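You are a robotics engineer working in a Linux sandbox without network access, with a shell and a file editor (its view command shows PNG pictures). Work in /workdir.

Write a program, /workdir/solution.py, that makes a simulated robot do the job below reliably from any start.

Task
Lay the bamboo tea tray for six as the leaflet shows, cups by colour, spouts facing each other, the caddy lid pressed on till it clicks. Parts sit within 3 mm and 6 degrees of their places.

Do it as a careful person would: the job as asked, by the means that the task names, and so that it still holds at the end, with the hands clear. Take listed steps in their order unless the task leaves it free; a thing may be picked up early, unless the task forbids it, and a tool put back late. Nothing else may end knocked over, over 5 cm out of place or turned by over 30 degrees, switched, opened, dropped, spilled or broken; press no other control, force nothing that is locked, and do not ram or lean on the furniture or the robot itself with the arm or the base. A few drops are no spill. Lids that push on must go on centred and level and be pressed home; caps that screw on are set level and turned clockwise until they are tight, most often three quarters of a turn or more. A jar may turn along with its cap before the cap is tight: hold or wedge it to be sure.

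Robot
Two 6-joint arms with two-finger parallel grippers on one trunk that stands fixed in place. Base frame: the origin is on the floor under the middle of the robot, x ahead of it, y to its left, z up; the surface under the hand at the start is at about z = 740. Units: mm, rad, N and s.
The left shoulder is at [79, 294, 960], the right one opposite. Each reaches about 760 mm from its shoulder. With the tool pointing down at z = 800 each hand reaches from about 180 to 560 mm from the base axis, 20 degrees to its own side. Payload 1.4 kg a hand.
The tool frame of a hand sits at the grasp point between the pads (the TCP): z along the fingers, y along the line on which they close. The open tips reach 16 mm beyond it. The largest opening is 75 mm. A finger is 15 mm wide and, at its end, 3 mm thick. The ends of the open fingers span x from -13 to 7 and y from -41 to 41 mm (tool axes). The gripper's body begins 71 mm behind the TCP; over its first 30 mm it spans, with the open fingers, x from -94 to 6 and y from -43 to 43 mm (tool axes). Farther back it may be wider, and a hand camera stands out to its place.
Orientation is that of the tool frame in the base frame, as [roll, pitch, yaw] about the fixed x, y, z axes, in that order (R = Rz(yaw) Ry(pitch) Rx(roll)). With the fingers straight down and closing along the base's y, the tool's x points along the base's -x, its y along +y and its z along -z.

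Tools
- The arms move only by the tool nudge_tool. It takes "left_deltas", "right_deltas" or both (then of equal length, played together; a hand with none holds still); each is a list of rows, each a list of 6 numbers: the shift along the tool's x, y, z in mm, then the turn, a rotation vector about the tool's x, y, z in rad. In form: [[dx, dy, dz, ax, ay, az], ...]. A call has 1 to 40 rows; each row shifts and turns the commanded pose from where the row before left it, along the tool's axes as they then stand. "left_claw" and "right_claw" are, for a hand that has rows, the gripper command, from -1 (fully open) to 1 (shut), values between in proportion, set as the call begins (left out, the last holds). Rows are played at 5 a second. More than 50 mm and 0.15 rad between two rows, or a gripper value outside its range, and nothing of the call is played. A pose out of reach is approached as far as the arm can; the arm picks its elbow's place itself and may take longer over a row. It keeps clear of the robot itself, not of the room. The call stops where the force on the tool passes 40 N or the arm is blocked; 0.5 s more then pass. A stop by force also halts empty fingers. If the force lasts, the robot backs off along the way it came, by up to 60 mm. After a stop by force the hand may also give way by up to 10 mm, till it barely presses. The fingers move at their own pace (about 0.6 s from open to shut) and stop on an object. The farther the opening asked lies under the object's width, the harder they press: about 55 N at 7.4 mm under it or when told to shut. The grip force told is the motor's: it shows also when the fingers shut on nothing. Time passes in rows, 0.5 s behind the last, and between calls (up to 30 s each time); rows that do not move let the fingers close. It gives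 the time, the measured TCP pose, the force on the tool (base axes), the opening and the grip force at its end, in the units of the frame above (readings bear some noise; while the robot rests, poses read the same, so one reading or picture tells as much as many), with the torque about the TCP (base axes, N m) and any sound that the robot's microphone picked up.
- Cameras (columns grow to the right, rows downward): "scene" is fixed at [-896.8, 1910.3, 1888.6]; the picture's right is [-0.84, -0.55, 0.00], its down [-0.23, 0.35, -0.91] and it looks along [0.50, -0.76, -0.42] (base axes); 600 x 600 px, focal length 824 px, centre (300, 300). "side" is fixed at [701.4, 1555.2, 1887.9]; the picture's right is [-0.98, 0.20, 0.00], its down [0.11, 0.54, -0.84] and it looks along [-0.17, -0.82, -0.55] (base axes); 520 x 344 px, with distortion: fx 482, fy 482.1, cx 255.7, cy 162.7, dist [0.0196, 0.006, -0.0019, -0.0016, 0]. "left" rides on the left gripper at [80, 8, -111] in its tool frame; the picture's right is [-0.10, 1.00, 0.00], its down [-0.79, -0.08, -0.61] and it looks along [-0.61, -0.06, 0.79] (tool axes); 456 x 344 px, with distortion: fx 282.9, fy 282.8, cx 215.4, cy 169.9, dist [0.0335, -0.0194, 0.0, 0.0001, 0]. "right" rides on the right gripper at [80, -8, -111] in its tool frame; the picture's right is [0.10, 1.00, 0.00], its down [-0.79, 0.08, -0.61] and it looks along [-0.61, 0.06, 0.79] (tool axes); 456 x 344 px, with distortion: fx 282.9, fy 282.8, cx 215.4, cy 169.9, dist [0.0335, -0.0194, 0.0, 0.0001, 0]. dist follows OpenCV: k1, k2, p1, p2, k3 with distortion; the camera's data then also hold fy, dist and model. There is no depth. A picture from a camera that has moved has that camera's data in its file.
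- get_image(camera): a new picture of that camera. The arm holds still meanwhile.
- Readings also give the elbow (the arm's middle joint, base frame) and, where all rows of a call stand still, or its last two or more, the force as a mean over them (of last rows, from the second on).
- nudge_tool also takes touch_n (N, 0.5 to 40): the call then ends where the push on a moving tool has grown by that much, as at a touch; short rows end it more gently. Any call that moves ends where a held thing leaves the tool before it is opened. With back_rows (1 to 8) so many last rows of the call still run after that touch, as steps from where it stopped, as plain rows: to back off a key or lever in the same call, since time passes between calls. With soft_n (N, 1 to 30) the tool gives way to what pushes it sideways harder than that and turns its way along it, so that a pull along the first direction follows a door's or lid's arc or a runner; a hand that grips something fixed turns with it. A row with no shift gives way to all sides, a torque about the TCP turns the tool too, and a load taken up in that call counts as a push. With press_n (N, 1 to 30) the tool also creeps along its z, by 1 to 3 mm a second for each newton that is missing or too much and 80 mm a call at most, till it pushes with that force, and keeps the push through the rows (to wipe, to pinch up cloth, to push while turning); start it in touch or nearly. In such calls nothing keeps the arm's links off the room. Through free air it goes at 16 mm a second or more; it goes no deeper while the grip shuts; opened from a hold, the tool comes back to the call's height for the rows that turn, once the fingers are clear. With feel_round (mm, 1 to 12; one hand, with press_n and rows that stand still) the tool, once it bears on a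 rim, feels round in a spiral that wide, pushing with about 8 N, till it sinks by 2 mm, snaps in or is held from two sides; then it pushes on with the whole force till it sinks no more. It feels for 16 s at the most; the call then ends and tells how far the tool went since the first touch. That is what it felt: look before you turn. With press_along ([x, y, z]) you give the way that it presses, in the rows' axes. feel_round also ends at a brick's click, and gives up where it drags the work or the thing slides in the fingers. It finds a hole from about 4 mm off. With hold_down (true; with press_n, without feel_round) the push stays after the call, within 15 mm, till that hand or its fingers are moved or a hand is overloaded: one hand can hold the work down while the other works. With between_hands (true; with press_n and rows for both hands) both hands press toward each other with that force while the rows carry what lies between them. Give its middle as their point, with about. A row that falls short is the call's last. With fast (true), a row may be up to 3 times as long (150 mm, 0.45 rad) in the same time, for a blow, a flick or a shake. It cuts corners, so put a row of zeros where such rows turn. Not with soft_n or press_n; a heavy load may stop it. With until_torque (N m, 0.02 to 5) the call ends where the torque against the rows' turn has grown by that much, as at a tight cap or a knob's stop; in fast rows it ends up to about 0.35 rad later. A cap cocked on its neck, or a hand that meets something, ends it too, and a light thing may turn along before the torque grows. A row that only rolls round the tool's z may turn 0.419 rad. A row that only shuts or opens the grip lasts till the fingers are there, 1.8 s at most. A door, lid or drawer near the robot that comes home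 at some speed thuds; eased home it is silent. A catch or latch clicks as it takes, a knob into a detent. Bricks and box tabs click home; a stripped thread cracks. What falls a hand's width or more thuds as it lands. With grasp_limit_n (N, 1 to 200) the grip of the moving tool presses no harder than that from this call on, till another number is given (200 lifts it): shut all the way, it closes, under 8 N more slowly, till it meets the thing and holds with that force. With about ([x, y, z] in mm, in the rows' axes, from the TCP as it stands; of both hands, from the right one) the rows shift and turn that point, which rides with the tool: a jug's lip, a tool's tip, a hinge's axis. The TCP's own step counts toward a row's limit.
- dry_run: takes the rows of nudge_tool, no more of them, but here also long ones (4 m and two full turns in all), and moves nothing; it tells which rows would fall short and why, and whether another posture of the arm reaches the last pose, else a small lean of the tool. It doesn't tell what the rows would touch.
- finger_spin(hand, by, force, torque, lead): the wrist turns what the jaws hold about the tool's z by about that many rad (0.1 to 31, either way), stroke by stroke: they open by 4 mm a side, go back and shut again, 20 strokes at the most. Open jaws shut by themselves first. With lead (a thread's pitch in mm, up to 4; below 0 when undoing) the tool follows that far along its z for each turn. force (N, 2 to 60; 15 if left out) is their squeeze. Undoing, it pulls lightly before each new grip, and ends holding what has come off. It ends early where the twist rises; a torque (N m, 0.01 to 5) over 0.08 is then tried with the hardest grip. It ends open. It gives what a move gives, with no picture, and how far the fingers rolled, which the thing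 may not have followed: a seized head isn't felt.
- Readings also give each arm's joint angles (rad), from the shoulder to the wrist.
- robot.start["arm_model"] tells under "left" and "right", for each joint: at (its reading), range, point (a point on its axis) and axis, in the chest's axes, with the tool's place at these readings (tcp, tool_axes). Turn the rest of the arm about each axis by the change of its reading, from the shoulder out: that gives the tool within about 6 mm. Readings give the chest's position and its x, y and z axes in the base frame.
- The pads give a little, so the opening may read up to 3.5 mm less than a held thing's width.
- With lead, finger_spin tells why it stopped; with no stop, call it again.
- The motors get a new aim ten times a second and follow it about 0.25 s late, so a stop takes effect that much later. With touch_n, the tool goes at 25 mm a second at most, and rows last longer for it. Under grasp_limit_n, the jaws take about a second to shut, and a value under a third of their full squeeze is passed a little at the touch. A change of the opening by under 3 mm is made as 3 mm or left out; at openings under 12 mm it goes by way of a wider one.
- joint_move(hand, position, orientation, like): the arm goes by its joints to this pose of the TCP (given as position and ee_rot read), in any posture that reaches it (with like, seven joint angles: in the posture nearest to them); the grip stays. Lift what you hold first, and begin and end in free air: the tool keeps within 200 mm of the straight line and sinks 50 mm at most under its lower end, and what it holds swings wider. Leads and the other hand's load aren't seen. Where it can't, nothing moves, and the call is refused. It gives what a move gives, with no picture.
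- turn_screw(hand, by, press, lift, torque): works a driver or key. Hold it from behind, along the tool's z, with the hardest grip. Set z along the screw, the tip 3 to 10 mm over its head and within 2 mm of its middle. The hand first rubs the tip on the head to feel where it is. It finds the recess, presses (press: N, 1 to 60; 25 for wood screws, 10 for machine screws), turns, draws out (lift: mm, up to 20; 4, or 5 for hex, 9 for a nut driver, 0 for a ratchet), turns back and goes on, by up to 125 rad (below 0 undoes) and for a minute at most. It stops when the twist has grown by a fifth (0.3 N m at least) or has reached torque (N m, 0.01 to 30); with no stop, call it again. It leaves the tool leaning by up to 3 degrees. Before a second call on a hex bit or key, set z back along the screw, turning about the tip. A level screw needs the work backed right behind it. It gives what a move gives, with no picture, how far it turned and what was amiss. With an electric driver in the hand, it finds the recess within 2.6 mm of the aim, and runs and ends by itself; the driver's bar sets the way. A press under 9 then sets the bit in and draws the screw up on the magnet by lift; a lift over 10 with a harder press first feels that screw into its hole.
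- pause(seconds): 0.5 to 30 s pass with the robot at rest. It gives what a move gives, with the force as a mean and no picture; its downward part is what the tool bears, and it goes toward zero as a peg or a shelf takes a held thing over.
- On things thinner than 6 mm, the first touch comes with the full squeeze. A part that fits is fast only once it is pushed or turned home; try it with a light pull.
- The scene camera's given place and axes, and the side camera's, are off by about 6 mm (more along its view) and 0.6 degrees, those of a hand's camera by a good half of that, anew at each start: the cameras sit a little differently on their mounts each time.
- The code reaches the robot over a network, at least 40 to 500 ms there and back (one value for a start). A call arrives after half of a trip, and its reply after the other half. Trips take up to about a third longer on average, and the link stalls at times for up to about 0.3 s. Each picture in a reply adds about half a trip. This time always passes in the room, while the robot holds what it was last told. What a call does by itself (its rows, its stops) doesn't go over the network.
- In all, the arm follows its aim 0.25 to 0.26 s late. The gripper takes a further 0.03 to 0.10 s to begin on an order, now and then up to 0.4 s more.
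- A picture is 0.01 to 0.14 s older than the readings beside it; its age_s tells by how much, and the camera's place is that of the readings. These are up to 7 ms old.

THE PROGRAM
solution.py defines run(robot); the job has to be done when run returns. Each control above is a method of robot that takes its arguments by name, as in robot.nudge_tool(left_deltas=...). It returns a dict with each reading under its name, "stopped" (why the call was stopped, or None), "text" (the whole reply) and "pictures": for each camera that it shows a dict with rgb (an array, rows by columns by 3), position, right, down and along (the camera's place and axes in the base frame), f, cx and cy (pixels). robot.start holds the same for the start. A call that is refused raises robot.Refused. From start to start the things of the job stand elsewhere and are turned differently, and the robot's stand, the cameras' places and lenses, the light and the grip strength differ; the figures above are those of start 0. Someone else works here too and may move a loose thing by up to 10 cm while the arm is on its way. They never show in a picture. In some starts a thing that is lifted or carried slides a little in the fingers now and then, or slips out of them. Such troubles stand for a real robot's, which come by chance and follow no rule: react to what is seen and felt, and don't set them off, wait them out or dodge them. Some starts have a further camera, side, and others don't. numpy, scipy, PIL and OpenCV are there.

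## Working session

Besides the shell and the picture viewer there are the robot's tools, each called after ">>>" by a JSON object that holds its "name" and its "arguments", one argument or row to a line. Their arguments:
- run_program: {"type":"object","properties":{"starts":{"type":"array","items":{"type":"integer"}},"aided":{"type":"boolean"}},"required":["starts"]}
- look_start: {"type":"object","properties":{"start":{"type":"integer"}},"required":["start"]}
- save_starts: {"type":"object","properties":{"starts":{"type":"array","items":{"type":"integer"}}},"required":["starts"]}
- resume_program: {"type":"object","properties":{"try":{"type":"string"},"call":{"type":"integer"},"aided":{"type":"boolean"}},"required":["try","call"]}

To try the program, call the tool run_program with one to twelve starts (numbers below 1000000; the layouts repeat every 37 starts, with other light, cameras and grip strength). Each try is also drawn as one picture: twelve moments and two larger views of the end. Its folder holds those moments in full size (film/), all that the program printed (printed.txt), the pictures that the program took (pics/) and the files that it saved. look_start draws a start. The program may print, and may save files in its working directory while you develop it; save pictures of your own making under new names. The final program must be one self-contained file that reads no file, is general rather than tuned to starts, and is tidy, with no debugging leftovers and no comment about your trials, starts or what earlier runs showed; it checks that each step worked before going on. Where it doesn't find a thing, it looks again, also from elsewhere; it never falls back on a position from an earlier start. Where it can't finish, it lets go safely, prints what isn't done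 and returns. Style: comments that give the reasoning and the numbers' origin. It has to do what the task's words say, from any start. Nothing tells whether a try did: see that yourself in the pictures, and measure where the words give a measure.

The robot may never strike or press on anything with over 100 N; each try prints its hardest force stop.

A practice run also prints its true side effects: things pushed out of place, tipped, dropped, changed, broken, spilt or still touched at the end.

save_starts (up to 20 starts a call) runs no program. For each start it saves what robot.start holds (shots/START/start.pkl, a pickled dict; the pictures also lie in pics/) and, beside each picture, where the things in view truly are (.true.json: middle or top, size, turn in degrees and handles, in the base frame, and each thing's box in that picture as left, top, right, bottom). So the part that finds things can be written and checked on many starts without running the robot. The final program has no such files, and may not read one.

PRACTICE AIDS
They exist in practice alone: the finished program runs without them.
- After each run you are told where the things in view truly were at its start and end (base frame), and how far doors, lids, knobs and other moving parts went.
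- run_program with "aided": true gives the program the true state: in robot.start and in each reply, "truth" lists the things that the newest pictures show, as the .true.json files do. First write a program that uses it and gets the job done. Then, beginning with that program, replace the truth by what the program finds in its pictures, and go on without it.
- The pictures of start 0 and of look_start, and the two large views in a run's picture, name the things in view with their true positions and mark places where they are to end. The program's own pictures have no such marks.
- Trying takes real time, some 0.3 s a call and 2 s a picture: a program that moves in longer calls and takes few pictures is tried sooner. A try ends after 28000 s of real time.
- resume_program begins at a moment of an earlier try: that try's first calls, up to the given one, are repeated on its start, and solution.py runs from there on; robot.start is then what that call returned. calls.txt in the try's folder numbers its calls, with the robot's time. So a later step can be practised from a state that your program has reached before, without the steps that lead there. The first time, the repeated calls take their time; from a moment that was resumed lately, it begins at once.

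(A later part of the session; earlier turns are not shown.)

```bash
cd /workdir && cat src/70_watching.py
```

```text
# ---------------------------------------------------------------------------
# Keeping track: the first survey, a look before each step, and the search for what has gone.
# ---------------------------------------------------------------------------

# Views for the left arm (place, heading, tilt, opening), mirrored for the right one. The first show the
# tray from differing postures, the others the table beside it; shut fingers hide other strips than open ones.
SURVEY = [((300, 140, 965), -0.55, 0.05, 75), ((340, -30, 900), -0.25, 0.3, 75), ((440, 130, 920), -1.3, 0.1, 75),
          ((520, 190, 915), 0.9, 0.2, 13), ((480, 290, 920), 0.0, 0.25, 13), ((320, 320, 970), 0.0, 0.05, 13),
          ((310, 190, 960), 1.25, 0.0, 13), ((430, 370, 930), 0.0, 0.1, 75), ((250, 370, 950), 0.0, -0.1, 75)]
# Places whose wide views cover the table, in the order of a round.
ROUND = [(x, y * sign, TABLE) for sign in (1, -1) for x, y in
         ((300, 200), (300, 420), (480, 440), (650, 400), (620, 200), (450, 220), (450 + 150 * sign, 0))]
# Ways to look at a place, the best first: the hand's tilt, and by what factor it then stands farther off.
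OUTLOOKS = (0.2, 1), (0, 1), (0.45, 1.1), (0.55, 1.45), (0.7, 1.8), (-0.25, 1)
CLOSE, WIDE = 260.0, 370.0  # distances of the camera; even from close by the fingertips are above all things
# The arms work lower down than they were calibrated, where their model errs by some mm more.
AT_WORK = Picture.SLACK * [1, 1, 1, 1.5, 1.5, 1.5, 30, 15, 15]


def viewpoints(room, arm, place, distance):
    """Poses from which this hand sees a place from sides well apart, each with a rank (0 is best)."""
    bearing, columns, found = math.atan2(*(place - arm.base)[1::-1]), room.columns(), []
    # The line of sight passes short of the fingertips, or of what they hold.
    slant, distance = (0.24, distance + 60) if arm.holds else (0.44, distance)
    eye = distance * np.array([math.sin(slant), 0, -math.cos(slant)])
    for turn in (0, 0.8, -0.8, 0.4, -0.4, 1.2, -1.2, 1.6, -1.6):
        for rank, (tilt, farther) in enumerate(OUTLOOKS):
            frame = tool_pose(place, bearing + turn, tilt)
            tool = frame @ pose(farther * eye - arm.told_mount[:3, 3])
            if (all(abs(wrap(heading_of(tool) - heading_of(other))) > 0.6 for _, other in found)
                    and sight_past_platform(apply(frame, eye), place) > 5 and arm.reaches(tool)
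                    and room.clearance(arm, tool, OPENING, columns, held=arm.holds) > 15):
                found.append((rank + 2 * bool(arm.holds), tool))
    return found


class Watcher:
    """Knows where everything is, and moves the hands about among it."""

    def __init__(self, robot):
        self.robot, self.arms = robot, [Arm(robot, "left"), Arm(robot, "right")]
        self.room = None
        self.lost = []  # parts that have gone and are yet to be searched for: their names and last places

    def picture(self, arm):
        return Picture(arm, self.robot.get_image(camera=arm.name)["pictures"][arm.name])

    def survey(self):
        """Calibrate both arms and find the tray and the parts; False if the pictures don't agree."""
        self.room, pictures, trays = None, [], []
        views = {arm: [self.picture(arm)] for arm in self.arms}
        self.arms[1].glide(self.arms[1].park)
        for arm in self.arms:
            for (x, y, z), heading, tilt, width in SURVEY:
                arm.glide(tool_pose([x, y * arm.sign, z], heading * arm.sign, tilt), claw=claw_for(width))
                views[arm].append(self.picture(arm))
            arm.glide(arm.park)
            calibrate_mount(arm, views[arm])
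            trays.append(calibrate_joints(arm, views[arm]))
            pictures += views[arm]
        if any(seen is None for seen in trays) or flat_distance(*trays) > 25:
            return False
        # Each arm's errors are bent until it sees the tray midway between the two findings.
        common = upright((trays[0][:3, 3] + trays[1][:3, 3]) / 2, yaw_of(blend(*trays, 0.5)))
        tray = Thing("tray", Tray())
        for arm, seen in zip(self.arms, trays):
            tray.put(seen, (0.1, 0.1, 0.1, 0.0005, 0.0005, 0.0005))
            offset = inverse(seen) @ common
            tray.error.mean = np.concatenate([offset[:3, 3], turn_of(offset[:3, :3])])
            fit(views[arm], [tray], [tray.error, arm.joint_error] + [one.slack for one in views[arm]], (6, 6, 4, 3))
            calibrate_colour(arm, views[arm], tray)
        tray.put(common, TRAY_SPREAD)
        self.room = Room(tray)
        self.adjust(pictures, FINE)
        # A tray that was moved meanwhile leaves some pictures at odds with the rest.
        if any(total > 100 and found < PRESENT * total for found, total in (support([one], tray) for one in pictures)):
            return False
        self.room.measure(pictures)
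        for _ in range(2):
            if self.find_missing(pictures):
                self.adjust(pictures, COARSE[2:])
        for thing in self.room.things:
            if not thing.tray:
                thing.put(thing.pose(), TRAY_SEEN if thing is tray else SEEN)
        self.lost = [(name, None) for name, count in self.missing().items() for _ in range(count)]
        return True

    def adjust(self, pictures, reaches):
        """Fit all things and both arms' errors to all pictures at once."""
        things = self.room.things
        unknowns = [thing.error for thing in things] + [picture.slack for picture in pictures]
        unknowns += [error for arm in self.arms for error in (arm.joint_error, arm.mount_error)]
        fit(pictures, things, unknowns, reaches, things, fingers=True)

    def missing(self):
        counts = {name: kind.count - len(self.room.named(name)) for name, kind in KINDS.items()}
        return {name: count for name, count in counts.items() if count}

    def brush_places(self):
        """Little of the brush differs from the table in colour, so it is looked for in its stand first."""
        return [shifted(stand.pose(), 5 * UP) for stand in self.room.named("brush stand") if "brush" in self.missing()]

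    def find_missing(self, pictures):
        """Add the missing parts that these pictures show standing on the table, and return them."""
        room, known = self.room, len(self.room.things)
        wanted = {name: count for name, count in self.missing().items() if name != "brush"}
        room.things += find_parts(pictures, wanted, room) if wanted else []
        for place in self.brush_places():
            brush = Thing("brush", BRUSH, place, (1.5, 1.5, 0.5, 0.04, 0.04, 0.1))
            views = best_views(pictures, brush, room.things)
            fit(views, [brush], [brush.error], FINE, room.things)
            if borne_out(views, brush, room.things) > 0.3:
                room.things.append(brush)
        return room.things[known:]

    def look(self, arm, focus=None, judging=True):
        """Take a picture and bring up to date where the hand is, how it holds its part, and all in view.

        Only the `focus` is followed if it has moved by more than a few mm. Other things are
        then put in doubt, unless not `judging` because an unknown thing may be hiding them."""
        picture, scene, tray, held = self.picture(arm), self.room.things, self.room.tray, arm.holds
        slack, verdicts = picture.slack, {}
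        slack.value, slack.spread = arm.local_error.copy(), AT_WORK
        if held:
            verdicts[held] = borne_out([picture], held, scene) > SURE or refit_held(picture, held, scene)
        in_view = [thing for thing in scene if not thing.hand and len(picture.outline(thing, scene)[0]) >= 12]
        fit([picture], in_view, [slack], COARSE[1:], scene)
        if np.linalg.norm((picture.tool() - arm.tool())[:3, 3]) > 9:  # more than the arm errs by: a thing has moved
            slack.value = arm.local_error.copy()
        if focus:
            spread = np.maximum(focus.error.spread, ON_TABLE if lean_of(focus.pose()) < FALLEN else 0)
            verdicts[focus] = refit([picture], focus, scene, spread, [pose()] + [pose(6 * way) for way in circle(4)])
        in_view = [thing for thing in in_view + [held] if thing and verdicts.get(thing, True)]
        before = {thing: thing.error.value.copy() for thing in in_view}
        fit([picture], in_view, [slack] + [thing.error for thing in in_view], FINE, scene)
        arm.local_error = slack.value
        for thing in in_view:
            found, total = support([picture], thing, scene)
            judged = judging and thing.name in KINDS and math.dist(picture.camera()[:3, 3], thing.pose()[:3, 3]) < 400
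            if found < ABSENT * total:
                thing.error.value = before[thing]
            if ((judged or thing is tray) and thing.false_alarms < 3
                    and total >= 40 and not ABSENT * total < found < PRESENT * total):
                verdicts.setdefault(thing, found > PRESENT * total)
        tray.doubted = not verdicts.pop(tray, not tray.doubted)
        for thing, there in verdicts.items():
            if not (thing.tray and tray.doubted):
                thing.doubted = not there
        return picture

    def check(self, arm, focus=None, base=None):
        """Look, and break off the step if something is not where it was.

        With a part in the hand, only that part, the tray and the `base` that it is to go on matter."""
        self.look(arm, focus)
        if arm.holds and arm.holds.doubted:
            arm.grip(0)
            self.went(arm, True)
        for thing in (arm.holds, self.room.tray, base) if arm.holds else self.room.things:
            if thing and thing.doubted:
                raise Trouble("the " + thing.name + " is not where it was")

    def travel(self, arm, goal, width=None):
        """Park the other arm and move this one to a pose, setting the opening of its empty fingers."""
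        for other in self.arms:
            if other is not arm and flat_distance(other.tool(), other.park) > 25:
                self.drive(other, other.park)
        self.drive(arm, goal, width)

    def drive(self, arm, goal, width=None):
        if flat_distance(arm.tool(), goal) > 60:
            arm.local_error = np.zeros(9)  # it held for the old posture only
        options = {} if width is None or arm.holds else {"claw": claw_for(width)}
        width = max(arm.width, width) if options else arm.width
        self.went(arm, arm.steer(route(self.room, arm, goal, width), **options))

    def went(self, arm, completed):
        """Check a move: that the part is still in the fingers, and that nothing stopped the arm."""
        part = arm.holds
        if part and not completed:
            arm.grip(0)  # gives empty fingers the time to shut
        if part and arm.width < KINDS[part.name].width / 3:
            there = part.pose()
            fall = max(part.shape.lowest(there) - self.room.top_under(there[:3, 3]), 0)
            self.room.settle(part, shifted(there, -fall * UP), LET_GO)
            arm.holds, part.doubted = None, True
            raise Trouble("the " + part.name + " slipped out of the fingers")
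        if not completed:
            raise Trouble("the " + arm.name + " arm was stopped")

    def views_of(self, place, distance, count=1, judging=True):
        """Look at a place from up to so many sides, with the hand that sees it best."""
        place = np.maximum(place, [-np.inf, -np.inf, TABLE + 25])
        options = {arm: viewpoints(self.room, arm, place, distance)[:count] for arm in self.arms}
        arm = max(self.arms, key=lambda arm: (sum(10 - rank for rank, _ in options[arm]), arm.sign * place[1]))
        pictures = []
        for _, tool in options[arm]:
            with contextlib.suppress(Trouble):  # a view that can't be reached is done without
                self.travel(arm, tool, OPENING)
                pictures.append(self.look(arm, judging=judging))
        return pictures

    def relocate_tray(self):
        """Find the tray anew; what lies on it has gone along."""
        tray, before = self.room.tray, self.room.tray.pose()
        for offset in np.vstack([ORIGIN, 80 * circle(4)]):
            for picture in self.views_of(before[:3, 3] + offset, WIDE):
                picture.slack.value, picture.arm.local_error = np.zeros(9), np.zeros(9)
                guesses = [pose()] + [inverse(tray.pose()) @ guess for guess in tray_guesses(picture, 3)]
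                if refit([picture], tray, self.room.things, TRAY_SPREAD, guesses):
                    tray.false_alarms += flat_distance(before, tray.pose()) < 5
                    tray.doubted = False
                    return
        raise Trouble("the tray can't be found")

    def examine(self, part):
        """Look at a part from three sides and note how it stands or lies; False if it isn't there."""
        room, known, before = self.room, self.room.things, part.pose()
        room.things = [thing for thing in known if thing is not part]
        pictures = self.views_of(apply(before, part.shape.middle), CLOSE, 3, judging=False)
        if room.tray.doubted:
            room.things = known
            raise Trouble("the tray is not where it was")
        evidence = locate(pictures, part, room) if pictures else 0.0
        there, spread = part.pose(), LYING
        moved = math.dist(there[:3, 3], before[:3, 3])
        # The leaflet's print can mimic over half of an outline, so a new place needs more evidence.
        if (evidence < (PRESENT if part in known and moved < 8 else 0.63)
                or any(math.dist(other.pose()[:3, 3], there[:3, 3]) < 8 for other in room.named(part.name))):
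            return False
        for level in (TABLE, TABLE + Tray.FLOOR, TABLE + Tray.DECK):
            if abs(there[2, 3] - level) < 2.9 and lean_of(there) * part.shape.ball < 2.5:
                there, spread = upright([*apply(there, part.shape.middle)[:2], level], yaw_of(there)), SEEN
        room.settle(part, there, spread)
        room.things.append(part)
        part.doubted = False
        part.false_alarms += moved < 3
        return True

    def search(self, name, last_place=None):
        """Look for a missing part, round its last place first and then all over the table; True if it is found."""
        room, kind, pictures, tried = self.room, KINDS[name], [], []
        if name == "brush" and any(self.examine(Thing(name, BRUSH, place, LET_GO)) for place in self.brush_places()):
            return True
        places = ROUND if last_place is None else [*last_place + 90 * circle(4), *ROUND]
        for number, place in enumerate(places, 1):
            pictures += self.views_of(place, WIDE)
            for score, point in sightings(pictures, name, room, room.area())[:5] if pictures else []:
                # Faint traces of the colour are followed up only when nothing better has turned up.
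                if (score > 0.3 or number == len(places)) and all(math.dist(point[:2], one) > 30 for one in tried):
                    tried.append(point[:2])
                    if self.examine(Thing(name, kind.shape, resting_poses(kind, point, room)[0], LET_GO)):
                        return True
        return False

    def clear_doubts(self):
        """Find out about all that is in doubt, from the bottom up, and then search for what has gone."""
        room = self.room
        for _ in range(30):
            doubted = [thing for thing in room.standing() if thing.doubted]
            if room.tray.doubted:
                self.relocate_tray()
            elif doubted:
                part = min(doubted, key=lambda thing: thing.pose()[2, 3])
                last_place = part.pose()[:3, 3]
                if not self.examine(part):
                    self.lost.append((part.name, last_place))
            elif self.lost:
                if self.lost[-1][0] in self.missing():
                    self.search(*self.lost[-1])
                self.lost.pop()
            else:
                return
```

```bash
cd /workdir && cat src/80_handling.py
```

```text
# ---------------------------------------------------------------------------
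# Handling: taking a part, setting it down or into its seat, pressing the caddy's lid home.
# ---------------------------------------------------------------------------

SQUEEZE = 35  # N; ample for the heaviest part, and still gentle to the thin ones
OVERSHOOT = 2.0  # a part is lowered this much too far, which the soft arm turns into under 1 N
HOP_HEIGHT = 4.5  # over a seat's mouth; the arm scatters by 1.2 mm in height
NEAR_ENOUGH = 2.4  # the task's 3 mm, less what a picture may err by
FINGERTIPS = np.array([2.0, 0.0, 16.6])


class Seat:
    """Where a part belongs: a place on the tray, or a height in the part of the seat `under` it.

    The part goes in by `depth` and has `play` to each side."""

    def __init__(self, tray, name, place, depth, play, under=None, yaw=0.0):
        self.tray, self.name, self.rest, self.under = tray, name, upright(place, yaw), under
        self.depth, self.play = depth, play
        self.part, self.tries = None, 0

    def base(self):
        return self.under and self.under.part

    def nominal(self):
        return (self.under.nominal() if self.under else self.tray.pose()) @ self.rest

    def pose(self):
        return self.base().pose() @ self.rest if self.base() else self.nominal()

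    def askew(self, part):
        """By how much a part with a spout is turned from its direction."""
        return abs(yaw_of(inverse(self.nominal()) @ part.pose())) if part.shape.tubes else 0.0

    def takes(self, part, leniency=1.0):
        """Whether the part is down in this seat, within the task's 3 mm and 6 degrees."""
        there, place = part.pose(), self.pose()
        errors = [flat_distance(there, place) / 2.8, flat_distance(there, self.nominal()) / 2.9, lean_of(there) / 0.11,
                  abs(there[2, 3] - place[2, 3]) / min(self.depth / 2, 3.5), self.askew(part) / 0.09]
        return part.name == self.name and not part.hand and max(errors) < leniency

    def blocked_by(self, part):
        """Whether this part lies in the seat or too close to it."""
        place, columns = self.pose(), part.shape.columns(part.pose())
        apart = np.hypot(*(columns[:, :2] - place[:2, 3]).T) - columns[:, 3] - KINDS[self.name].shape.radius
        return bool(((apart < 12) & (columns[:, 2] > place[2, 3])).any())

    def aim(self, misses, heading):
        """How far off the seat's middle, as the pictures show it, to aim the part's foot.

        At first only by enough that errors don't add up in a stack. After `misses`, at which the part met the rim,
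        it is where the part is likeliest to enter: pictures err more along the camera's heading than across it."""
        if not misses:
            back = (self.nominal() - self.pose())[:3, 3] * [1, 1, 0]
            length = np.linalg.norm(back) + 1e-9
            return back / length * np.clip(length + self.play - NEAR_ENOUGH, 0, self.play) / 2
        errors = np.mgrid[-3:3.1:0.3, -3:3.1:0.3, :1].reshape(3, -1).T
        places = errors @ rot([0, 0, heading]).T

        def enters(offset, blur):
            return 1 / (1 + np.exp((np.hypot(*(places - offset).T[:2]) - self.play) / blur))

        odds = (1 + ((errors / [0.7, 0.4, 1]) ** 2).sum(1) / 4) ** -3
        for miss in misses:
            odds *= 1.02 - enters(miss, 0.15)
        return max(places, key=lambda place: odds @ enters(place, 0.3))


class Handler(Watcher):
    def __init__(self, robot):
        super().__init__(robot)
        self.failed = []  # (part, move) of moves that have not worked

    def give_up(self, part, move, reason):
        """A part in doubt is looked at closely, or else set down and taken anew."""
        self.failed.append((part, move))
        part.doubted = True
        raise Trouble(reason)

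    @contextlib.contextmanager
    def then_rising(self, arm):
        """However the work down there ends, the hand goes straight up from it, slowly at first."""
        try:
            yield
        finally:
            start = arm.aim()
            top = raised(arm, start, start[2, 3] + HOVER)
            self.went(arm, arm.steer([arm.reading_for(blend(start, top, share))
                                      for share in (0.05, 0.14, 0.3, 0.52, 0.78, 0.95, 1)]))

    def home_in(self, arm, point, place):
        """Bring a point of the tool frame to a place in free air, as the readings tell it."""
        for _ in range(4):
            self.went(arm, arm.hop(point, place))
            if np.linalg.norm((apply(arm.tool(), point) - place) / [1.5, 1.5, 4]) < 1:
                break

    def lower(self, arm, point, level, stride=4.0):
        """Lower a point of the tool frame to a level for as long as it follows; returns its height over that.

        The force readings are too rough to tell a touch. The command gets at most
        `stride` ahead of the point instead, which presses with a third of a newton for each mm."""
        height, lag = apply(arm.tool(), point)[2] - level, 0.0
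        while height > 0.8 and lag < 0.68 * stride:
            drop = min(stride - lag, max(0.75 * height, min(height, 3)))
            self.went(arm, arm.step(point, -drop))
            sunk = height - (apply(arm.tool(), point)[2] - level)
            height, lag = height - sunk, drop - sunk + lag * (sunk < 0.7 * drop)
        return height

    def pick(self, part, move):
        arm, kind, planned = move.arm, KINDS[part.name], part.pose()
        pads = (kind.tips + 5) * UP
        self.travel(arm, raised(arm, move.grasp, move.grasp[2, 3] + hover_for(kind)), opening_for(kind))
        self.check(arm, part)
        shift = apply(part.pose(), pads) - apply(planned, pads)
        if np.linalg.norm(shift) > 6 or (part.shape.tubes and abs(yaw_of(inverse(planned) @ part.pose())) > 0.12):
            raise Trouble("the " + part.name + " has been moved")
        grasp = shifted(move.grasp, shift)
        clear = part.shape.columns(part.pose())[:, 2].max() + 3 - apply(grasp, FINGERTIPS)[2]
        with self.then_rising(arm):
            self.home_in(arm, ORIGIN, grasp[:3, 3] + clear * UP)
            if self.lower(arm, ORIGIN, grasp[2, 3], 12) > 4:
                self.give_up(part, move, "a finger has met something")
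            arm.grip(0, grasp_limit_n=SQUEEZE)
            if abs(arm.width - kind.width) > 6:
                arm.grip(opening_for(kind))
                self.give_up(part, move, "the fingers have missed the " + part.name)
            # Shutting has centred the part between the pads and laid it along them.
            tool, there = arm.tool(), part.pose()
            across, axis, middle = tool[:3, 1], there[:3, 2], apply(there, pads)
            there = about(middle, (axis @ across) * np.cross(across, axis)) @ there
            part.move(shifted(there, ((tool[:3, 3] - middle) @ across) * across), IN_HAND, hand=arm)
            arm.holds, part.false_alarms = part, 0
            for either in self.arms:
                either.clicked = False

    def approach(self, arm, tool, height):
        """Glide to a height above this pose, unless the way the part now sits in the fingers rules it out."""
        part, above = arm.holds, shifted(tool, height * UP)
        columns = obstacles(self.room, part, part.pose(tool), with_tubes=False)
        if (not arm.reaches(tool, -0.04) or not arm.reaches(above, -0.04)
                or self.room.clearance(arm, shifted(tool, 2 * UP), arm.width, columns, low=True) < 0):
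            raise Trouble("the " + part.name + " has shifted in the fingers")
        self.went(arm, arm.glide(above, 15))

    def let_go(self, arm):
        part, arm.holds = arm.holds, None
        self.room.settle(part, part.pose(), LET_GO)
        arm.grip(min(OPENING, arm.width + 12))

    def verify(self, arm, part, place, play):
        """Look whether a part stands at its place, and put it in doubt if not.

        One picture hardly tells how far off a slim part is, so the test is whether
        it shows the part at the place about as well as in the pose that fits best."""
        picture = self.look(arm, part)
        scene, lean = [thing for thing in self.room.things if thing is not part], 0.005 * part.shape.height / part.shape.radius
        standing = Thing(part.name, part.shape, upright(place, yaw_of(part.pose())), (play / 2, play / 2, 0.8, lean, lean, 0.03))
        fit([picture], [standing], [standing.error], (6,) + FINE, scene)
        part.doubted |= borne_out([picture], standing, scene) < 0.8 * borne_out([picture], part, scene)
        if not part.doubted:
            self.room.settle(part, standing.pose(), SEEN)

    def set_down(self, part, move):
        """Set the held part down on a free spot; by feel alone if it isn't clear how it sits in the fingers."""
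        arm = move.arm
        self.travel(arm, shifted(holding(part, move.spot, move.heading, move.lean), APPROACH * UP))
        self.look(arm)
        if self.room.tray.doubted:
            raise Trouble("the tray is not where it was")
        tool, doubt = holding(part, move.spot, move.heading, move.lean), 20 * part.doubted
        self.approach(arm, tool, APPROACH + doubt)
        with self.then_rising(arm):
            if self.lower(arm, ORIGIN, tool[2, 3] - OVERSHOOT) > OVERSHOOT + 6 + doubt:
                self.give_up(part, move, "something is in the way of the " + part.name)
            self.let_go(arm)
        if move.lean or doubt:
            part.doubted = True
        else:
            self.verify(arm, part, [*part.pose()[:2, 3], move.spot[2, 3]], 6)
            there = part.pose()
            part.doubted |= abs(there[2, 3] - move.spot[2, 3]) > 3
            self.room.settle(part, upright([*there[:2, 3], move.spot[2, 3]], yaw_of(there)), SEEN)

    def line_up(self, arm, seat, heading, aim):
        """Hop until a picture shows the held part straight and just over the seat's mouth."""
        part, held_up = arm.holds, 0
        for attempt in range(12):
            mouth, patience = shifted(seat.pose(), aim + seat.depth * UP), 1 + attempt / 8
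            height = part.pose()[2, 3] - mouth[2, 3]
            straight = max(lean_of(part.pose()) / 0.025, seat.askew(part) / 0.035) < patience
            held_up = held_up + 1 if attempt and height > HOP_HEIGHT + 7 else 0
            if held_up == 2:
                self.lost += [(name, mouth[:3, 3]) for name in self.missing()]
                raise Trouble("something is in the way of the " + part.name)
            centred = flat_distance(part.pose(), mouth) < max(0.6, 0.45 * seat.play) + 0.1 * (attempt - 1)
            if attempt and straight and centred and not held_up:
                break
            if part.shape.tubes:
                heading = yaw_of(seat.nominal()) + heading_of(grip_on(part))
            if not straight or height > APPROACH:
                self.approach(arm, holding(part, shifted(seat.pose(), aim), heading), seat.depth + APPROACH)
                self.check(arm, base=seat.base())
            self.went(arm, arm.hop(arm.foot(), seat.pose()[:3, 3] + aim + (seat.depth + HOP_HEIGHT) * UP))
            self.check(arm, base=seat.base())

    def insert(self, part, move, seat):
        """Lower the held part into its seat and let go; where it meets the rim, it is lifted and aimed anew."""
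        arm, misses, drifts = move.arm, [], [ORIGIN]  # a stretched arm drifts aside on the way down, alike each time
        down = min(seat.depth / 2, 12)  # in a deep seat the fingertips may meet the rim sooner
        spared = np.clip(seat.depth - 7.5, -OVERSHOOT, 2)  # a part that is well inside needn't be lowered all the way
        self.travel(arm, shifted(holding(part, seat.pose(), move.heading), (seat.depth + APPROACH) * UP))
        self.check(arm, base=seat.base())
        with self.then_rising(arm):
            for attempt in range(8):
                self.line_up(arm, seat, move.heading, seat.aim(misses, move.heading) - np.mean(drifts, axis=0))
                level, lined_up = seat.pose()[2, 3] + spared, (part.pose() - seat.pose())[:3, 3]
                if down < self.lower(arm, arm.foot(), level) + spared < seat.depth - 4:
                    self.lower(arm, arm.foot(), level, 10)  # it is well inside, and only rubs
                self.check(arm, base=seat.base())
                offset = (part.pose() - seat.pose())[:3, 3]
                near = flat_distance(part.pose(), seat.nominal()) < NEAR_ENOUGH + 0.06 * attempt
                if arm.clicked or (offset[2] < down and near and seat.askew(part) < 0.06):
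                    self.let_go(arm)
                    break
                if down < offset[2] < seat.depth + 1.5:  # any higher, and it was only the joints' friction
                    misses.append(offset)
                drifts.append((offset - lined_up) * [1, 1, 0])
                self.went(arm, arm.step(arm.foot(), seat.depth + 10 - offset[2]))
            else:
                self.give_up(part, move, "the " + part.name + " does not go into its seat")
        self.verify(arm, part, seat.pose()[:3, 3], seat.play)
        part.doubted |= not seat.takes(part)

    def press(self, seat):
        """Push on the lid's middle with the shut fingertips, step by step harder; True if it has clicked."""
        lid = seat.part
        costs = {arm: grasp_costs(self.room, arm, lid, lid.pose()) for arm in self.arms}
        move = cheapest(best_move(arm, lid, cost, cost, lid.pose()) for arm, cost in costs.items())
        arm = move.arm

        def top(height):
            return apply(lid.pose(), lid.shape.height * UP) + height * UP

        self.travel(arm, pose(top(30), move.grasp[:3, :3]) @ pose(-FINGERTIPS), 0)
        self.check(arm, lid)
        with self.then_rising(arm):
            self.home_in(arm, FINGERTIPS, top(6))
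            self.lower(arm, FINGERTIPS, top(-3)[2])
            for force in range(4, 33, 4):  # push fits take up to 30 N
                # The catch may take early, even while the lid is set on; a firm push after that brings it home.
                home = force >= 16 and any(either.clicked for either in self.arms)
                completed = arm.push(FINGERTIPS, force)
                if home or not completed:
                    break
            if completed:
                arm.push(FINGERTIPS, force / 2)
                arm.push(FINGERTIPS, 0)
        lid.doubted = not any(either.clicked for either in self.arms)
        return not lid.doubted
```

```bash
cd /workdir && cat src/90_job.py src/35_parts.py devdrv.py
```

```text
# ---------------------------------------------------------------------------
# The job, in the leaflet's order.
# ---------------------------------------------------------------------------

LID_TRAVEL = 1.5  # the caddy's lid rests this much higher until it has clicked
TRIES = 14  # moves for the sake of one seat before it is passed over
SETBACKS = 40  # troubles in all before the job is given up


def leaflet_seats(tray):
    """The seats in the order of the steps. Heights, depths and plays follow from the parts' shapes."""
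    seat, sunk = functools.partial(Seat, tray), Tray.DECK - Tray.FLOOR
    recesses = [(x, y, Tray.FLOOR) for x, y, _ in Tray.RECESSES]
    teapot = seat("teapot", recesses[0], sunk, 2.2)
    infuser = seat("infuser", 19.5 * UP, 42.4, 2.0, teapot)
    teapot_lid = seat("teapot lid", 38 * UP, 6.3, 2.1, infuser)
    pitcher = seat("pitcher", recesses[1], sunk, 1.9, yaw=math.pi)  # its spout faces the teapot's
    strainer = seat("strainer", 49 * UP, 9, 2.0, pitcher)
    caddy = seat("caddy", recesses[2], sunk, 1.45)
    caddy_lid = seat("caddy lid", (54 + LID_TRAVEL) * UP, 9.8 - LID_TRAVEL, 1.0, caddy)
    brush = seat("brush", (*Tray.HOLDER, Tray.FLOOR), 21.1, 0.85)
    stands = [seat("stand", recess, sunk, 1.75) for recess in recesses[3:]]
    colours = "green", "white", "blue", "blue", "green", "white"  # the middle row, then the near one, from the left
    cups = [seat(colour + " cup", 11.2 * UP, 4.8, 2.3, stand) for colour, stand in zip(colours, stands)]
    return [teapot, infuser, teapot_lid, pitcher, strainer, caddy, caddy_lid, brush, *stands, *cups]


class Job(Handler):
    def __init__(self, robot):
        super().__init__(robot)
        self.seats, self.clicked, self.setbacks = [], False, 0

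    def loose_parts(self):
        """The parts that are not in a seat yet; the brush's stand is no part of the set and stays where it is."""
        seated = [seat.part for seat in self.seats]
        return [thing for thing in self.room.things[2:] if thing not in seated and thing.name != "brush stand"]

    def pick_costs(self, part):
        """For each arm, the costs of taking the part; one that is held stays in that grasp."""
        if part.hand:
            costs = np.full((len(TILTS), len(HEADINGS)), np.inf)
            costs[:, np.cos(HEADINGS - heading_of(grip_on(part))).argmax()] = 0
            return {part.hand: costs}
        costs = {arm: grasp_costs(self.room, arm, part, part.pose()) for arm in self.arms}
        for move in [move for other, move in self.failed if other is part and move.grasp is not None]:
            costs[move.arm] += 1.5 * (np.cos(HEADINGS + yaw_of(part.pose()) - heading_of(move.grasp)) > 0.9)
        return costs

    def put_costs(self, seat):
        """For each arm, the costs of holding a part in the seat; stretched beyond 520 mm it steers less finely."""
        part, place = Thing(seat.name, KINDS[seat.name].shape), seat.pose()
        return {arm: grasp_costs(self.room, arm, part, place, seat.depth)
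                + max(0, flat_distance(place, pose(arm.base)) - 520) ** 2 / 8000 / seat.play for arm in self.arms}

    def choose(self, seat):
        """A part for this seat, such that the other seats of its kind can be served too; None if there is none."""
        parts = [part for part in self.loose_parts() if part.name == seat.name]
        parts = [part for part in parts if part.tray] or parts
        if len(parts) < 2:
            return next(iter(parts), None)
        others = [other for other in self.seats if other.name == seat.name and not other.part and other is not seat]
        seats, costs = [seat] + others[:len(parts) - 1], {}
        puts = {one: self.put_costs(one) for one in seats}
        for part in parts:
            picks = self.pick_costs(part) if lean_of(part.pose()) < FALLEN else {}
            for one in seats:
                move = cheapest(best_move(arm, part, cost, puts[one][arm], one.pose()) for arm, cost in picks.items())
                costs[part, one] = min(move.cost, 2 * AWKWARD) * (1.01 if one is seat else 1)  # the awkward ones last
        return min(itertools.permutations(parts, len(seats)), key=lambda order: sum(map(costs.get, zip(order, seats))))[0]

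    def plan(self, part, seat=None):
        """The next move for bringing a part to a seat, or only out of the way; its cost is infinite if there is none."""
        room = self.room
        if not part.hand and lean_of(part.pose()) > FALLEN:
            return righting_move(room, self.arms, part, part.pose())
        picks, puts, move = self.pick_costs(part), self.put_costs(seat) if seat else {}, Move(np.inf)
        if seat and not part.doubted:
            direct = {part.hand: held_costs(room, part, seat.pose(), seat.depth)} if part.hand else puts
            move = cheapest(best_move(arm, part, cost, direct[arm], seat.pose()) for arm, cost in picks.items())
        if move.cost > AWKWARD:
            spots = [spot for spot in free_spots(room, part, on_deck=bool(seat))
                     if all(old.spot is None or flat_distance(spot, old.spot) > 50 for _, old in self.failed)]
            for lean in leans_for(part.shape) if part.hand and move.cost == np.inf else [0.0]:
                move = cheapest([move, laying_move(room, part, spots, lean) if abs(lean) > 1
                                 else by_way_of_spot(room, part, spots, picks, puts, lean)])
                if move.cost < np.inf:
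                    break
        return Move(np.inf) if seat and not part.hand and move.cost > DEAD_END else move

    def serve(self, seat):
        """Make one move for this seat's sake; False if there is none to make."""
        loose = self.loose_parts()
        blockers = [part for part in loose if not part.hand and seat.blocked_by(part)]
        part = next((part for part in loose if part.hand), None)
        if not part:
            part = blockers[0] if blockers else self.choose(seat)
            if not part:
                return seat.name in self.missing() and self.search(seat.name)
            # Whatever lies on it comes off first.
            part = max((other for other in loose if overlap(other, part)),
                       key=lambda other: apply(other.pose(), other.shape.middle)[2])
        move = self.plan(part, seat if part.name == seat.name and set(blockers) <= {part} else None)
        if move.cost == np.inf:
            return False
        if not part.hand:
            self.pick(part, move)
        if move.spot is not None:
            self.set_down(part, move)
        elif move.heading is not None:
            self.insert(part, move, seat)
        return True

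    def take_stock(self):
        """Clear up all doubts, and note which seats are filled."""
        self.clear_doubts()
        for seat in self.seats:
            supported = seat.base() or not seat.under
            if seat.part and not (supported and seat.part in self.room.things and seat.takes(seat.part, 1.25)):
                seat.part = None
                self.clicked &= seat.name != "caddy lid"
            for part in self.loose_parts() if supported and not seat.part else []:
                if seat.takes(part):
                    seat.part, there = part, part.pose()
                    self.room.settle(part, shifted(there, (seat.pose() - there)[2, 3] * UP), SEEN)

    def undone(self):
        return [seat for seat in self.seats if not seat.part or (seat.name == "caddy lid" and not self.clicked)]

    def work(self):
        """Fill the seats in their order, looking and planning anew after anything that goes wrong."""
        for seat in self.seats:
            seat.tries = 0
        while self.setbacks < SETBACKS:
            try:
                self.take_stock()
                seats = [seat for seat in self.undone() if seat.tries < TRIES and (seat.base() or not seat.under)]
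                if not seats:
                    return
                seat = seats[0]
                seat.tries += 1
                if seat.part and not any(arm.holds for arm in self.arms):
                    self.close_caddy(seat)
                elif not self.serve(seat):
                    seat.tries = TRIES
            except Trouble as trouble:
                self.setbacks += 1
                print(f"Trying again, as {trouble}.")

    def close_caddy(self, seat):
        seat.tries += 3
        self.clicked = self.press(seat)
        if self.clicked:
            self.room.settle(seat.part, shifted(seat.part.pose(), -LID_TRAVEL * UP), SEEN)

    def empty_hands(self):
        """Set down what a hand still holds: on a free spot, or failing that on whatever is under it."""
        for arm in self.arms:
            for _ in range(3):
                with contextlib.suppress(Trouble):
                    if arm.holds and (move := self.plan(arm.holds)).cost < np.inf:
                        self.set_down(arm.holds, move)
            if arm.holds:
                with contextlib.suppress(Trouble), self.then_rising(arm):
                    arm.holds.doubted = True
                    self.lower(arm, arm.foot(), TABLE - OVERSHOOT, 8)
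                    self.let_go(arm)

    def inspect(self):
        """Look the tray over, quarter by quarter."""
        for x, y in ((-80, 70), (-60, -60), (60, -60), (80, 70)):
            self.views_of(apply(self.room.tray.pose(), [x, y, 45]), CLOSE)
        self.take_stock()

    def do(self):
        if not any(self.survey() for _ in range(3)):
            print("Not done: the tray was not found.")
            return
        self.seats = leaflet_seats(self.room.tray)
        for _ in range(3):
            self.work()
            self.empty_hands()
            with contextlib.suppress(Trouble):
                self.inspect()
            if not self.undone():
                break
        for arm in self.arms:
            with contextlib.suppress(Trouble):
                self.drive(arm, arm.park)
        undone = ["the click of the " * bool(seat.part) + seat.name for seat in self.undone()]
        print("Not done: " + ", ".join(undone) + "." if undone else "The tray is laid.")


def run(robot):
    Job(robot).do()
# ---------------------------------------------------------------------------
# The tea set. Its sizes were fitted to its edges in close pictures from all sides.
# ---------------------------------------------------------------------------

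TEAPOT = Turned([(0, 0), (20.2, 0), (20.4, 5), (24.6, 9.2), (28.8, 17.1), (29.4, 28), (29.8, 40.9), (28.6, 52.8),
                 (25, 61.9), (20.7, 61.3), (21, 54), (25, 35), (20, 10), (0, 8)], marks=[9],
                tubes=[[(-28.1, 49.7, 3.5), (-44.6, 52.4, 3.5), (-51.1, 49.5, 3.5), (-54, 42.9, 3.4),
                        (-53.8, 32.1, 3.3), (-49.7, 26, 3.4), (-44.1, 24, 3.4), (-29.1, 21.5, 3.4)],
                       [(30, 28.8, 6), (42.9, 38.1, 5), (49.8, 55.3, 3.5)]])
INFUSER = Turned([(0, 0), (18.7, 0), (19.5, 42), (24.4, 42.6), (24.5, 44.3), (18.5, 44.3), (18, 1), (0, 1)],
                 marks=[4, 5])
TEAPOT_LID = Turned([(0, 0), (15.8, 0), (15.9, 7.4), (24.9, 7.4), (24.9, 9.8), (17.1, 14), (4.5, 17.1), (4.5, 20.1),
                     (7.4, 22.1), (7.3, 28.1), (5, 30.7), (0, 31.1)])
PITCHER = Turned([(0, 0), (17.5, 0), (17.5, 6.1), (24.7, 9.8), (26.8, 16.3), (26.8, 38), (27.1, 58), (24, 58),
                  (24, 18), (0, 10)], marks=[7],
                 tubes=[[(-25, 48.8, 2.7), (-38.8, 49.9, 2.8), (-45.4, 46.6, 2.8), (-46.1, 35.9, 3.1),
                         (-44.6, 27.2, 3.1), (-38.2, 23.1, 2.7), (-26, 22.2, 2.7)],
                        [(25.9, 40.1, 3.9), (38.8, 55.4, 3.2)]])
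STRAINER = Turned([(0, 0), (15.9, 0), (20.8, 4), (22.7, 9), (28.1, 9), (28.4, 18.3), (27.4, 18.3), (27.4, 10.1),
                   (21.5, 10.1), (19.5, 4.1), (15, 1.1), (0, 1)], marks=[5])
CADDY = Turned([(0, 0), (21, 0), (21.8, 33.5), (21.7, 45.7), (21.7, 54), (19.2, 54), (19.1, 63.8), (18.4, 63.8),
                (18.4, 2), (0, 2)], marks=[2, 3, 7])
CADDY_LID = Turned([(0, 0), (22.7, 0), (23, 13.1), (20.9, 14.5), (0, 14.5)])
BRUSH = Turned([(0, 0), (7.7, 0), (7.7, 42.7), (8.1, 43), (8.1, 49.4), (7.6, 49.7), (10.6, 70.8), (7.7, 80.6),
                (3.4, 84.4), (0, 85.9)], marks=[3, 4])
BRUSH_STAND = Turned([(0, 0), (23.8, 0), (23.8, 4.3), (13.7, 4.3), (13.8, 21.2), (9.7, 21.2), (9.7, 5), (0, 5)])
HOLDER = Turned([(0, 0), (12.45, 0), (12.45, 15.3), (8.55, 15.3), (8.55, 0.5), (0, 0.5)], marks=[3])
STAND = Turned([(0, 0), (17, 0), (17, 7), (28, 7.2), (28, 15.15), (27.3, 16), (15.6, 16), (13.9, 14.6), (13.9, 11.2),
                (0, 11.2)], marks=[4, 7, 8])
CUP = Turned([(0, 0), (11.6, 0), (12.4, 7.4), (17.8, 11.2), (22.5, 14), (23.5, 32.1), (25, 35.6), (23.4, 36.9),
              (22.3, 36), (21, 16), (14, 11), (0, 10)])

# Colours against the table's, as logarithms: red over green, blue over green, brightness.
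# Means and spreads over pictures in different light.
COLOURS = {
    "table": ((0.0, 0.0, -0.05), (0.025, 0.04, 0.3)),
    "bamboo": ((0.08, -0.15, -0.1), (0.035, 0.07, 0.3)),
    "walnut": ((0.08, 0.06, -0.75), (0.05, 0.065, 0.25)),
    "clay": ((0.26, 0.04, -0.6), (0.07, 0.06, 0.45)),
    "grey": ((-0.14, 0.18, -0.2), (0.03, 0.05, 0.45)),
    "green": ((-0.43, -0.02, -0.5), (0.12, 0.08, 0.35)),
    "blue": ((-0.32, 0.55, -0.66), (0.14, 0.15, 0.35)),
    "red": ((0.72, 0.0, -0.9), (0.17, 0.1, 0.4)),
    "gold": ((0.08, -0.53, -0.35), (0.07, 0.13, 0.35)),
}

# discs: level cuts (height, radius) through the part that show its colour from any side.
# tips, width: how high above its foot the fingertips go, and how wide it is in the grip.
Kind = namedtuple("Kind", "shape colour count discs tips width")
KINDS = {
    "teapot": Kind(TEAPOT, "clay", 1, [(12, 26), (58, 25)], 28, 59.5),
    "infuser": Kind(INFUSER, "grey", 1, [(44, 24)], 38, 49),
    "teapot lid": Kind(TEAPOT_LID, "clay", 1, [(11, 25)], 19.5, 14.5),
    "pitcher": Kind(PITCHER, "grey", 1, [(12, 25), (57, 25)], 38, 54),
    "strainer": Kind(STRAINER, "grey", 1, [(15, 28)], 9.5, 56.5),
    "caddy": Kind(CADDY, "red", 1, [(2, 21), (63, 19)], 36, 43.5),
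    "caddy lid": Kind(CADDY_LID, "gold", 1, [(8, 22)], 3.5, 45.5),
    "brush": Kind(BRUSH, "walnut", 1, [(21, 9)], 34, 18),
    "brush stand": Kind(BRUSH_STAND, "walnut", 1, [(4, 23)], 8, 27.5),
    "stand": Kind(STAND, "walnut", 6, [(13, 28)], 7.3, 56),
    "green cup": Kind(CUP, "green", 2, [(14, 21), (35, 24)], 24, 50),
    "white cup": Kind(CUP, "grey", 2, [(14, 21), (35, 24)], 24, 50),
    "blue cup": Kind(CUP, "blue", 2, [(14, 21), (35, 24)], 24, 50),
}




# ---- development driver (not part of the final program) ----
import pickle, traceback, time as _time
np.set_printoptions(precision=1, suppress=True, linewidth=200)
_LOG = []; _T = {"t": 0.0, "n": 0, "cap": 2100}; _OUT = []; _PR = []
class _Cap(BaseException): pass
def say(*a):
    _OUT.append("%6.1f #%d " % (_T["t"], _T["n"]) + " ".join(str(x) for x in a))
def _flush():
    open("dev.txt", "w").write("\n".join(_OUT) + "\n"); pickle.dump(_LOG, open("log.pkl", "wb"))
_print = print
def print(*a):
    say("PRINT", *a); _PR.append(" ".join(a))
class _Rob:
    def __init__(s, r): s._r = r; s.start = r.start; s.Refused = r.Refused
    def __getattr__(s, k):
        def f(**kw):
            if _T["t"] > _T["cap"]: raise _Cap()
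            r = getattr(s._r, k)(**kw); _T["n"] += 1; _T["t"] = r.get("time_s", _T["t"])
            extra = [l for l in r["text"].split("\n") if ":" not in l or l.startswith(("sound", "heard"))]
            if r["stopped"] or (extra and k != "get_image"): say("  REPLY", r["stopped"], extra)
            return r
        return f
def snap(j):
    T = j.room.things if j.room else []
    ix = lambda t: T.index(t) if t in T else None
    return dict(n=_T["n"], t=_T["t"],
        arms=[dict(q=a.q, goal=a.goal, command=a.command, trail=a.trail, width=a.width, local=a.local_error.copy(), mount=a.mount_error.value.copy(), joint=a.joint_error.value.copy(), colour=a.table_colour, holds=ix(a.holds)) for a in j.arms],
        things=[(t.name, t.rest, t.error.value.copy(), t.error.spread, t.hand and t.hand.name, bool(t.tray), t.false_alarms, t.doubted) for t in T],
        room={k: v for k, v in vars(j.room).items() if k not in ("tray", "things")} if j.room else None,
        clicked=j.clicked, seats=[ix(s.part) for s in j.seats])
def restore(j, s):
    arms = {a.name: a for a in j.arms}; T = []
    for name, rest, val, spread, hand, tray, fa, *d in s["things"]:
        t = Thing(name, Tray() if name == "tray" else HOLDER if name == "holder" else KINDS[name].shape, rest, spread, arms.get(hand), T[0] if tray else None)
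        t.error.value = val.copy(); t.false_alarms = fa; t.doubted = bool(d and d[0]); T.append(t)
    j.room = Room(T[0]); j.room.things = T; vars(j.room).update(s["room"]); j.seats = leaflet_seats(T[0])
    for a, d in zip(j.arms, s["arms"]):
        a.q, a.width, a.local_error, a.table_colour = d["q"], d["width"], np.r_[d["local"], 0, 0, 0][:9], d["colour"]
        a.goal, a.command, a.trail = d["goal"], d["command"], d.get("trail", d["goal"])
        a.mount_error.value, a.joint_error.value = d["mount"], d["joint"]; a.holds = None if d["holds"] is None else T[d["holds"]]
    for seat, i in zip(j.seats, s["seats"]): seat.part = None if i is None else T[i]
    j.clicked = s.get("clicked", False)
def _wrap(cls, name, before=None, after=None):
    old = getattr(cls, name)
    def f(self, *a, **k):
        c = before(self, *a, **k) if before else None
        r = old(self, *a, **k)
        if after: after(self, r, c, *a, **k)
        return r
    setattr(cls, name, f)
def _lb(j, arm, focus=None, **k):
    e = dict(kind="look", arm=arm.name, focus=j.room.things.index(focus) if focus else None, before=snap(j)); _LOG.append(e)
    return e, arm.tool(), focus and focus.pose(), arm.holds and inverse(arm.tool()) @ arm.holds.pose()
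def _la(j, pic, c, arm, focus=None, **k):
    e, tool, f0, h0 = c; e["after"] = snap(j); S = j.room.things; pic.number = _T["n"]
    txt = "  look tool%s" % (arm.tool() - tool)[:3, 3]
    if focus: txt += " focus%s sup %d/%d" % ((focus.pose() - f0)[:3, 3], *support([pic], focus, S))
    if arm.holds:
        h = inverse(arm.tool()) @ arm.holds.pose()
        txt += " held%s%s sup %d/%d" % ((h - h0)[:3, 3], np.degrees(turn_of(h[:3, :3] @ h0[:3, :3].T)), *support([pic], arm.holds, S))
        if _T.get("seat"):
            o = arm.holds.pose(); g = _T["seat"].pose(); d = (o - g)[:3, 3] @ rot([0, 0, arm.q[0]])
            txt += " | over seat(rad,tan,z)%s lean %.1f" % (d - _T["seat"].depth * UP, np.degrees(lean_of(o)))
    say(txt, "tray %d/%d" % support([pic], S[0], S), [t.name for t in S if t.doubted] or "")
_wrap(Watcher, "look", _lb, _la)
def _pa(j, m, c, p, seat=None):
    _T["seat"] = seat if m.spot is None else None
    say("PLAN", p.name, p.pose()[:3, 3], "held" if p.hand else "", m.arm and m.arm.name, "cost %.1f" % m.cost, "" if m.grasp is None else "tilt %.2f" % tilt_of(m.grasp), "" if m.spot is None else "via %s lean %.2f" % (m.spot[:3, 3], m.lean), "RIGHTING" if m.heading is None else "")
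_wrap(Job, "plan", None, _pa)
def _fb(j, seat):
    _LOG.append(dict(kind="fill", seat=j.seats.index(seat), before=snap(j))); _flush()
_wrap(Job, "serve", _fb)
_wrap(Arm, "grip", None, lambda a, r, c, w, **k: say("  grip", round(w), "->", a.width, "force", a.force))
def _ca(a, r, c, goals, **k):
    e = (apply(a.tool(), a.foot()) - apply(a.aim(), a.foot())) @ rot([0, 0, a.q[0]])
    say("  move", len(goals), "sh %.2f" % a.q[1], _T.get("kind", ""), "err", e, "turn %.0f" % (1000 * np.linalg.norm(turn_of(a.tool()[:3, :3] @ a.aim()[:3, :3].T))))
_wrap(Arm, "follow", None, _ca)
def _sa(j, r, c, part, move, seat):
    o = inverse(seat.pose()) @ part.pose()
    say("SITS", part.name, not part.doubted, o[:3, 3], "nominal %.1f" % flat_distance(part.pose(), seat.nominal()), "lean %.1f" % np.degrees(lean_of(o)), "yaw %.1f" % np.degrees(yaw_of(o)) if part.shape.tubes else "", "hops", _T.get("hops"), "dips", _T.get("dips"))
_wrap(Handler, "insert", lambda j, *a: _T.update(dips=0, hops=0), _sa)
_wrap(Handler, "line_up", lambda j, arm, seat, h, aim: (_T.update(dips=_T.get("dips", 0) + 1), say("  line up", aim, "q", 100 * arm.q)))
_wrap(Arm, "hop", lambda a, *r: _T.update(hops=_T.get("hops", 0) + 1, kind="hop"))
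_wrap(Arm, "step", lambda a, *r: _T.update(kind="step"))
_wrap(Arm, "steer", lambda a, *r, **k: _T.update(kind="steer"))
_wrap(Handler, "lower", None, lambda j, r, c, *a: say("  lower %.1f" % r))
_wrap(Arm, "push", None, lambda a, r, c, p, f: say("  push", f, a.force))
_wrap(Handler, "press", None, lambda j, r, c, *a: say("PRESS", r))
_wrap(Watcher, "survey", None, lambda j, r, c: say("SURVEY", r, j.room and (j.missing(), j.room.tray.pose()[:2, 3], round(np.degrees(yaw_of(j.room.tray.pose()))))))
def _eb(j, p):
    _LOG.append(dict(kind="examine", name=p.name, pose=p.pose(), before=snap(j))); return p.pose()
_wrap(Watcher, "examine", _eb, lambda j, r, c, p: say("EXAMINED", p.name, r, c[:3, 3], "->", p.pose()[:3, 3], "lean %.0f" % np.degrees(lean_of(p.pose()))))
_wrap(Watcher, "relocate_tray", lambda j: j.room.tray.pose(), lambda j, r, c: say("TRAY", (j.room.tray.pose() - c)[:3, 3], "%.1f" % np.degrees(yaw_of(inverse(c) @ j.room.tray.pose()))))
_wrap(Watcher, "search", lambda j, *w: say("SEARCH", *w), lambda j, r, c, *w: say("SEARCHED", r, j.missing()))
def run(robot):
    j = Job(_Rob(robot))
    try:
        DEV(j)
    except (Exception, _Cap):
        say(traceback.format_exc()); _print(traceback.format_exc()[-400:])
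    _LOG.append(dict(kind="end", before=snap(j)))
    _flush(); _print("t=%.0f" % _T["t"], "troubles", len(_PR) - 1, _PR[-1:] )
def DEV(j): j.do()
```

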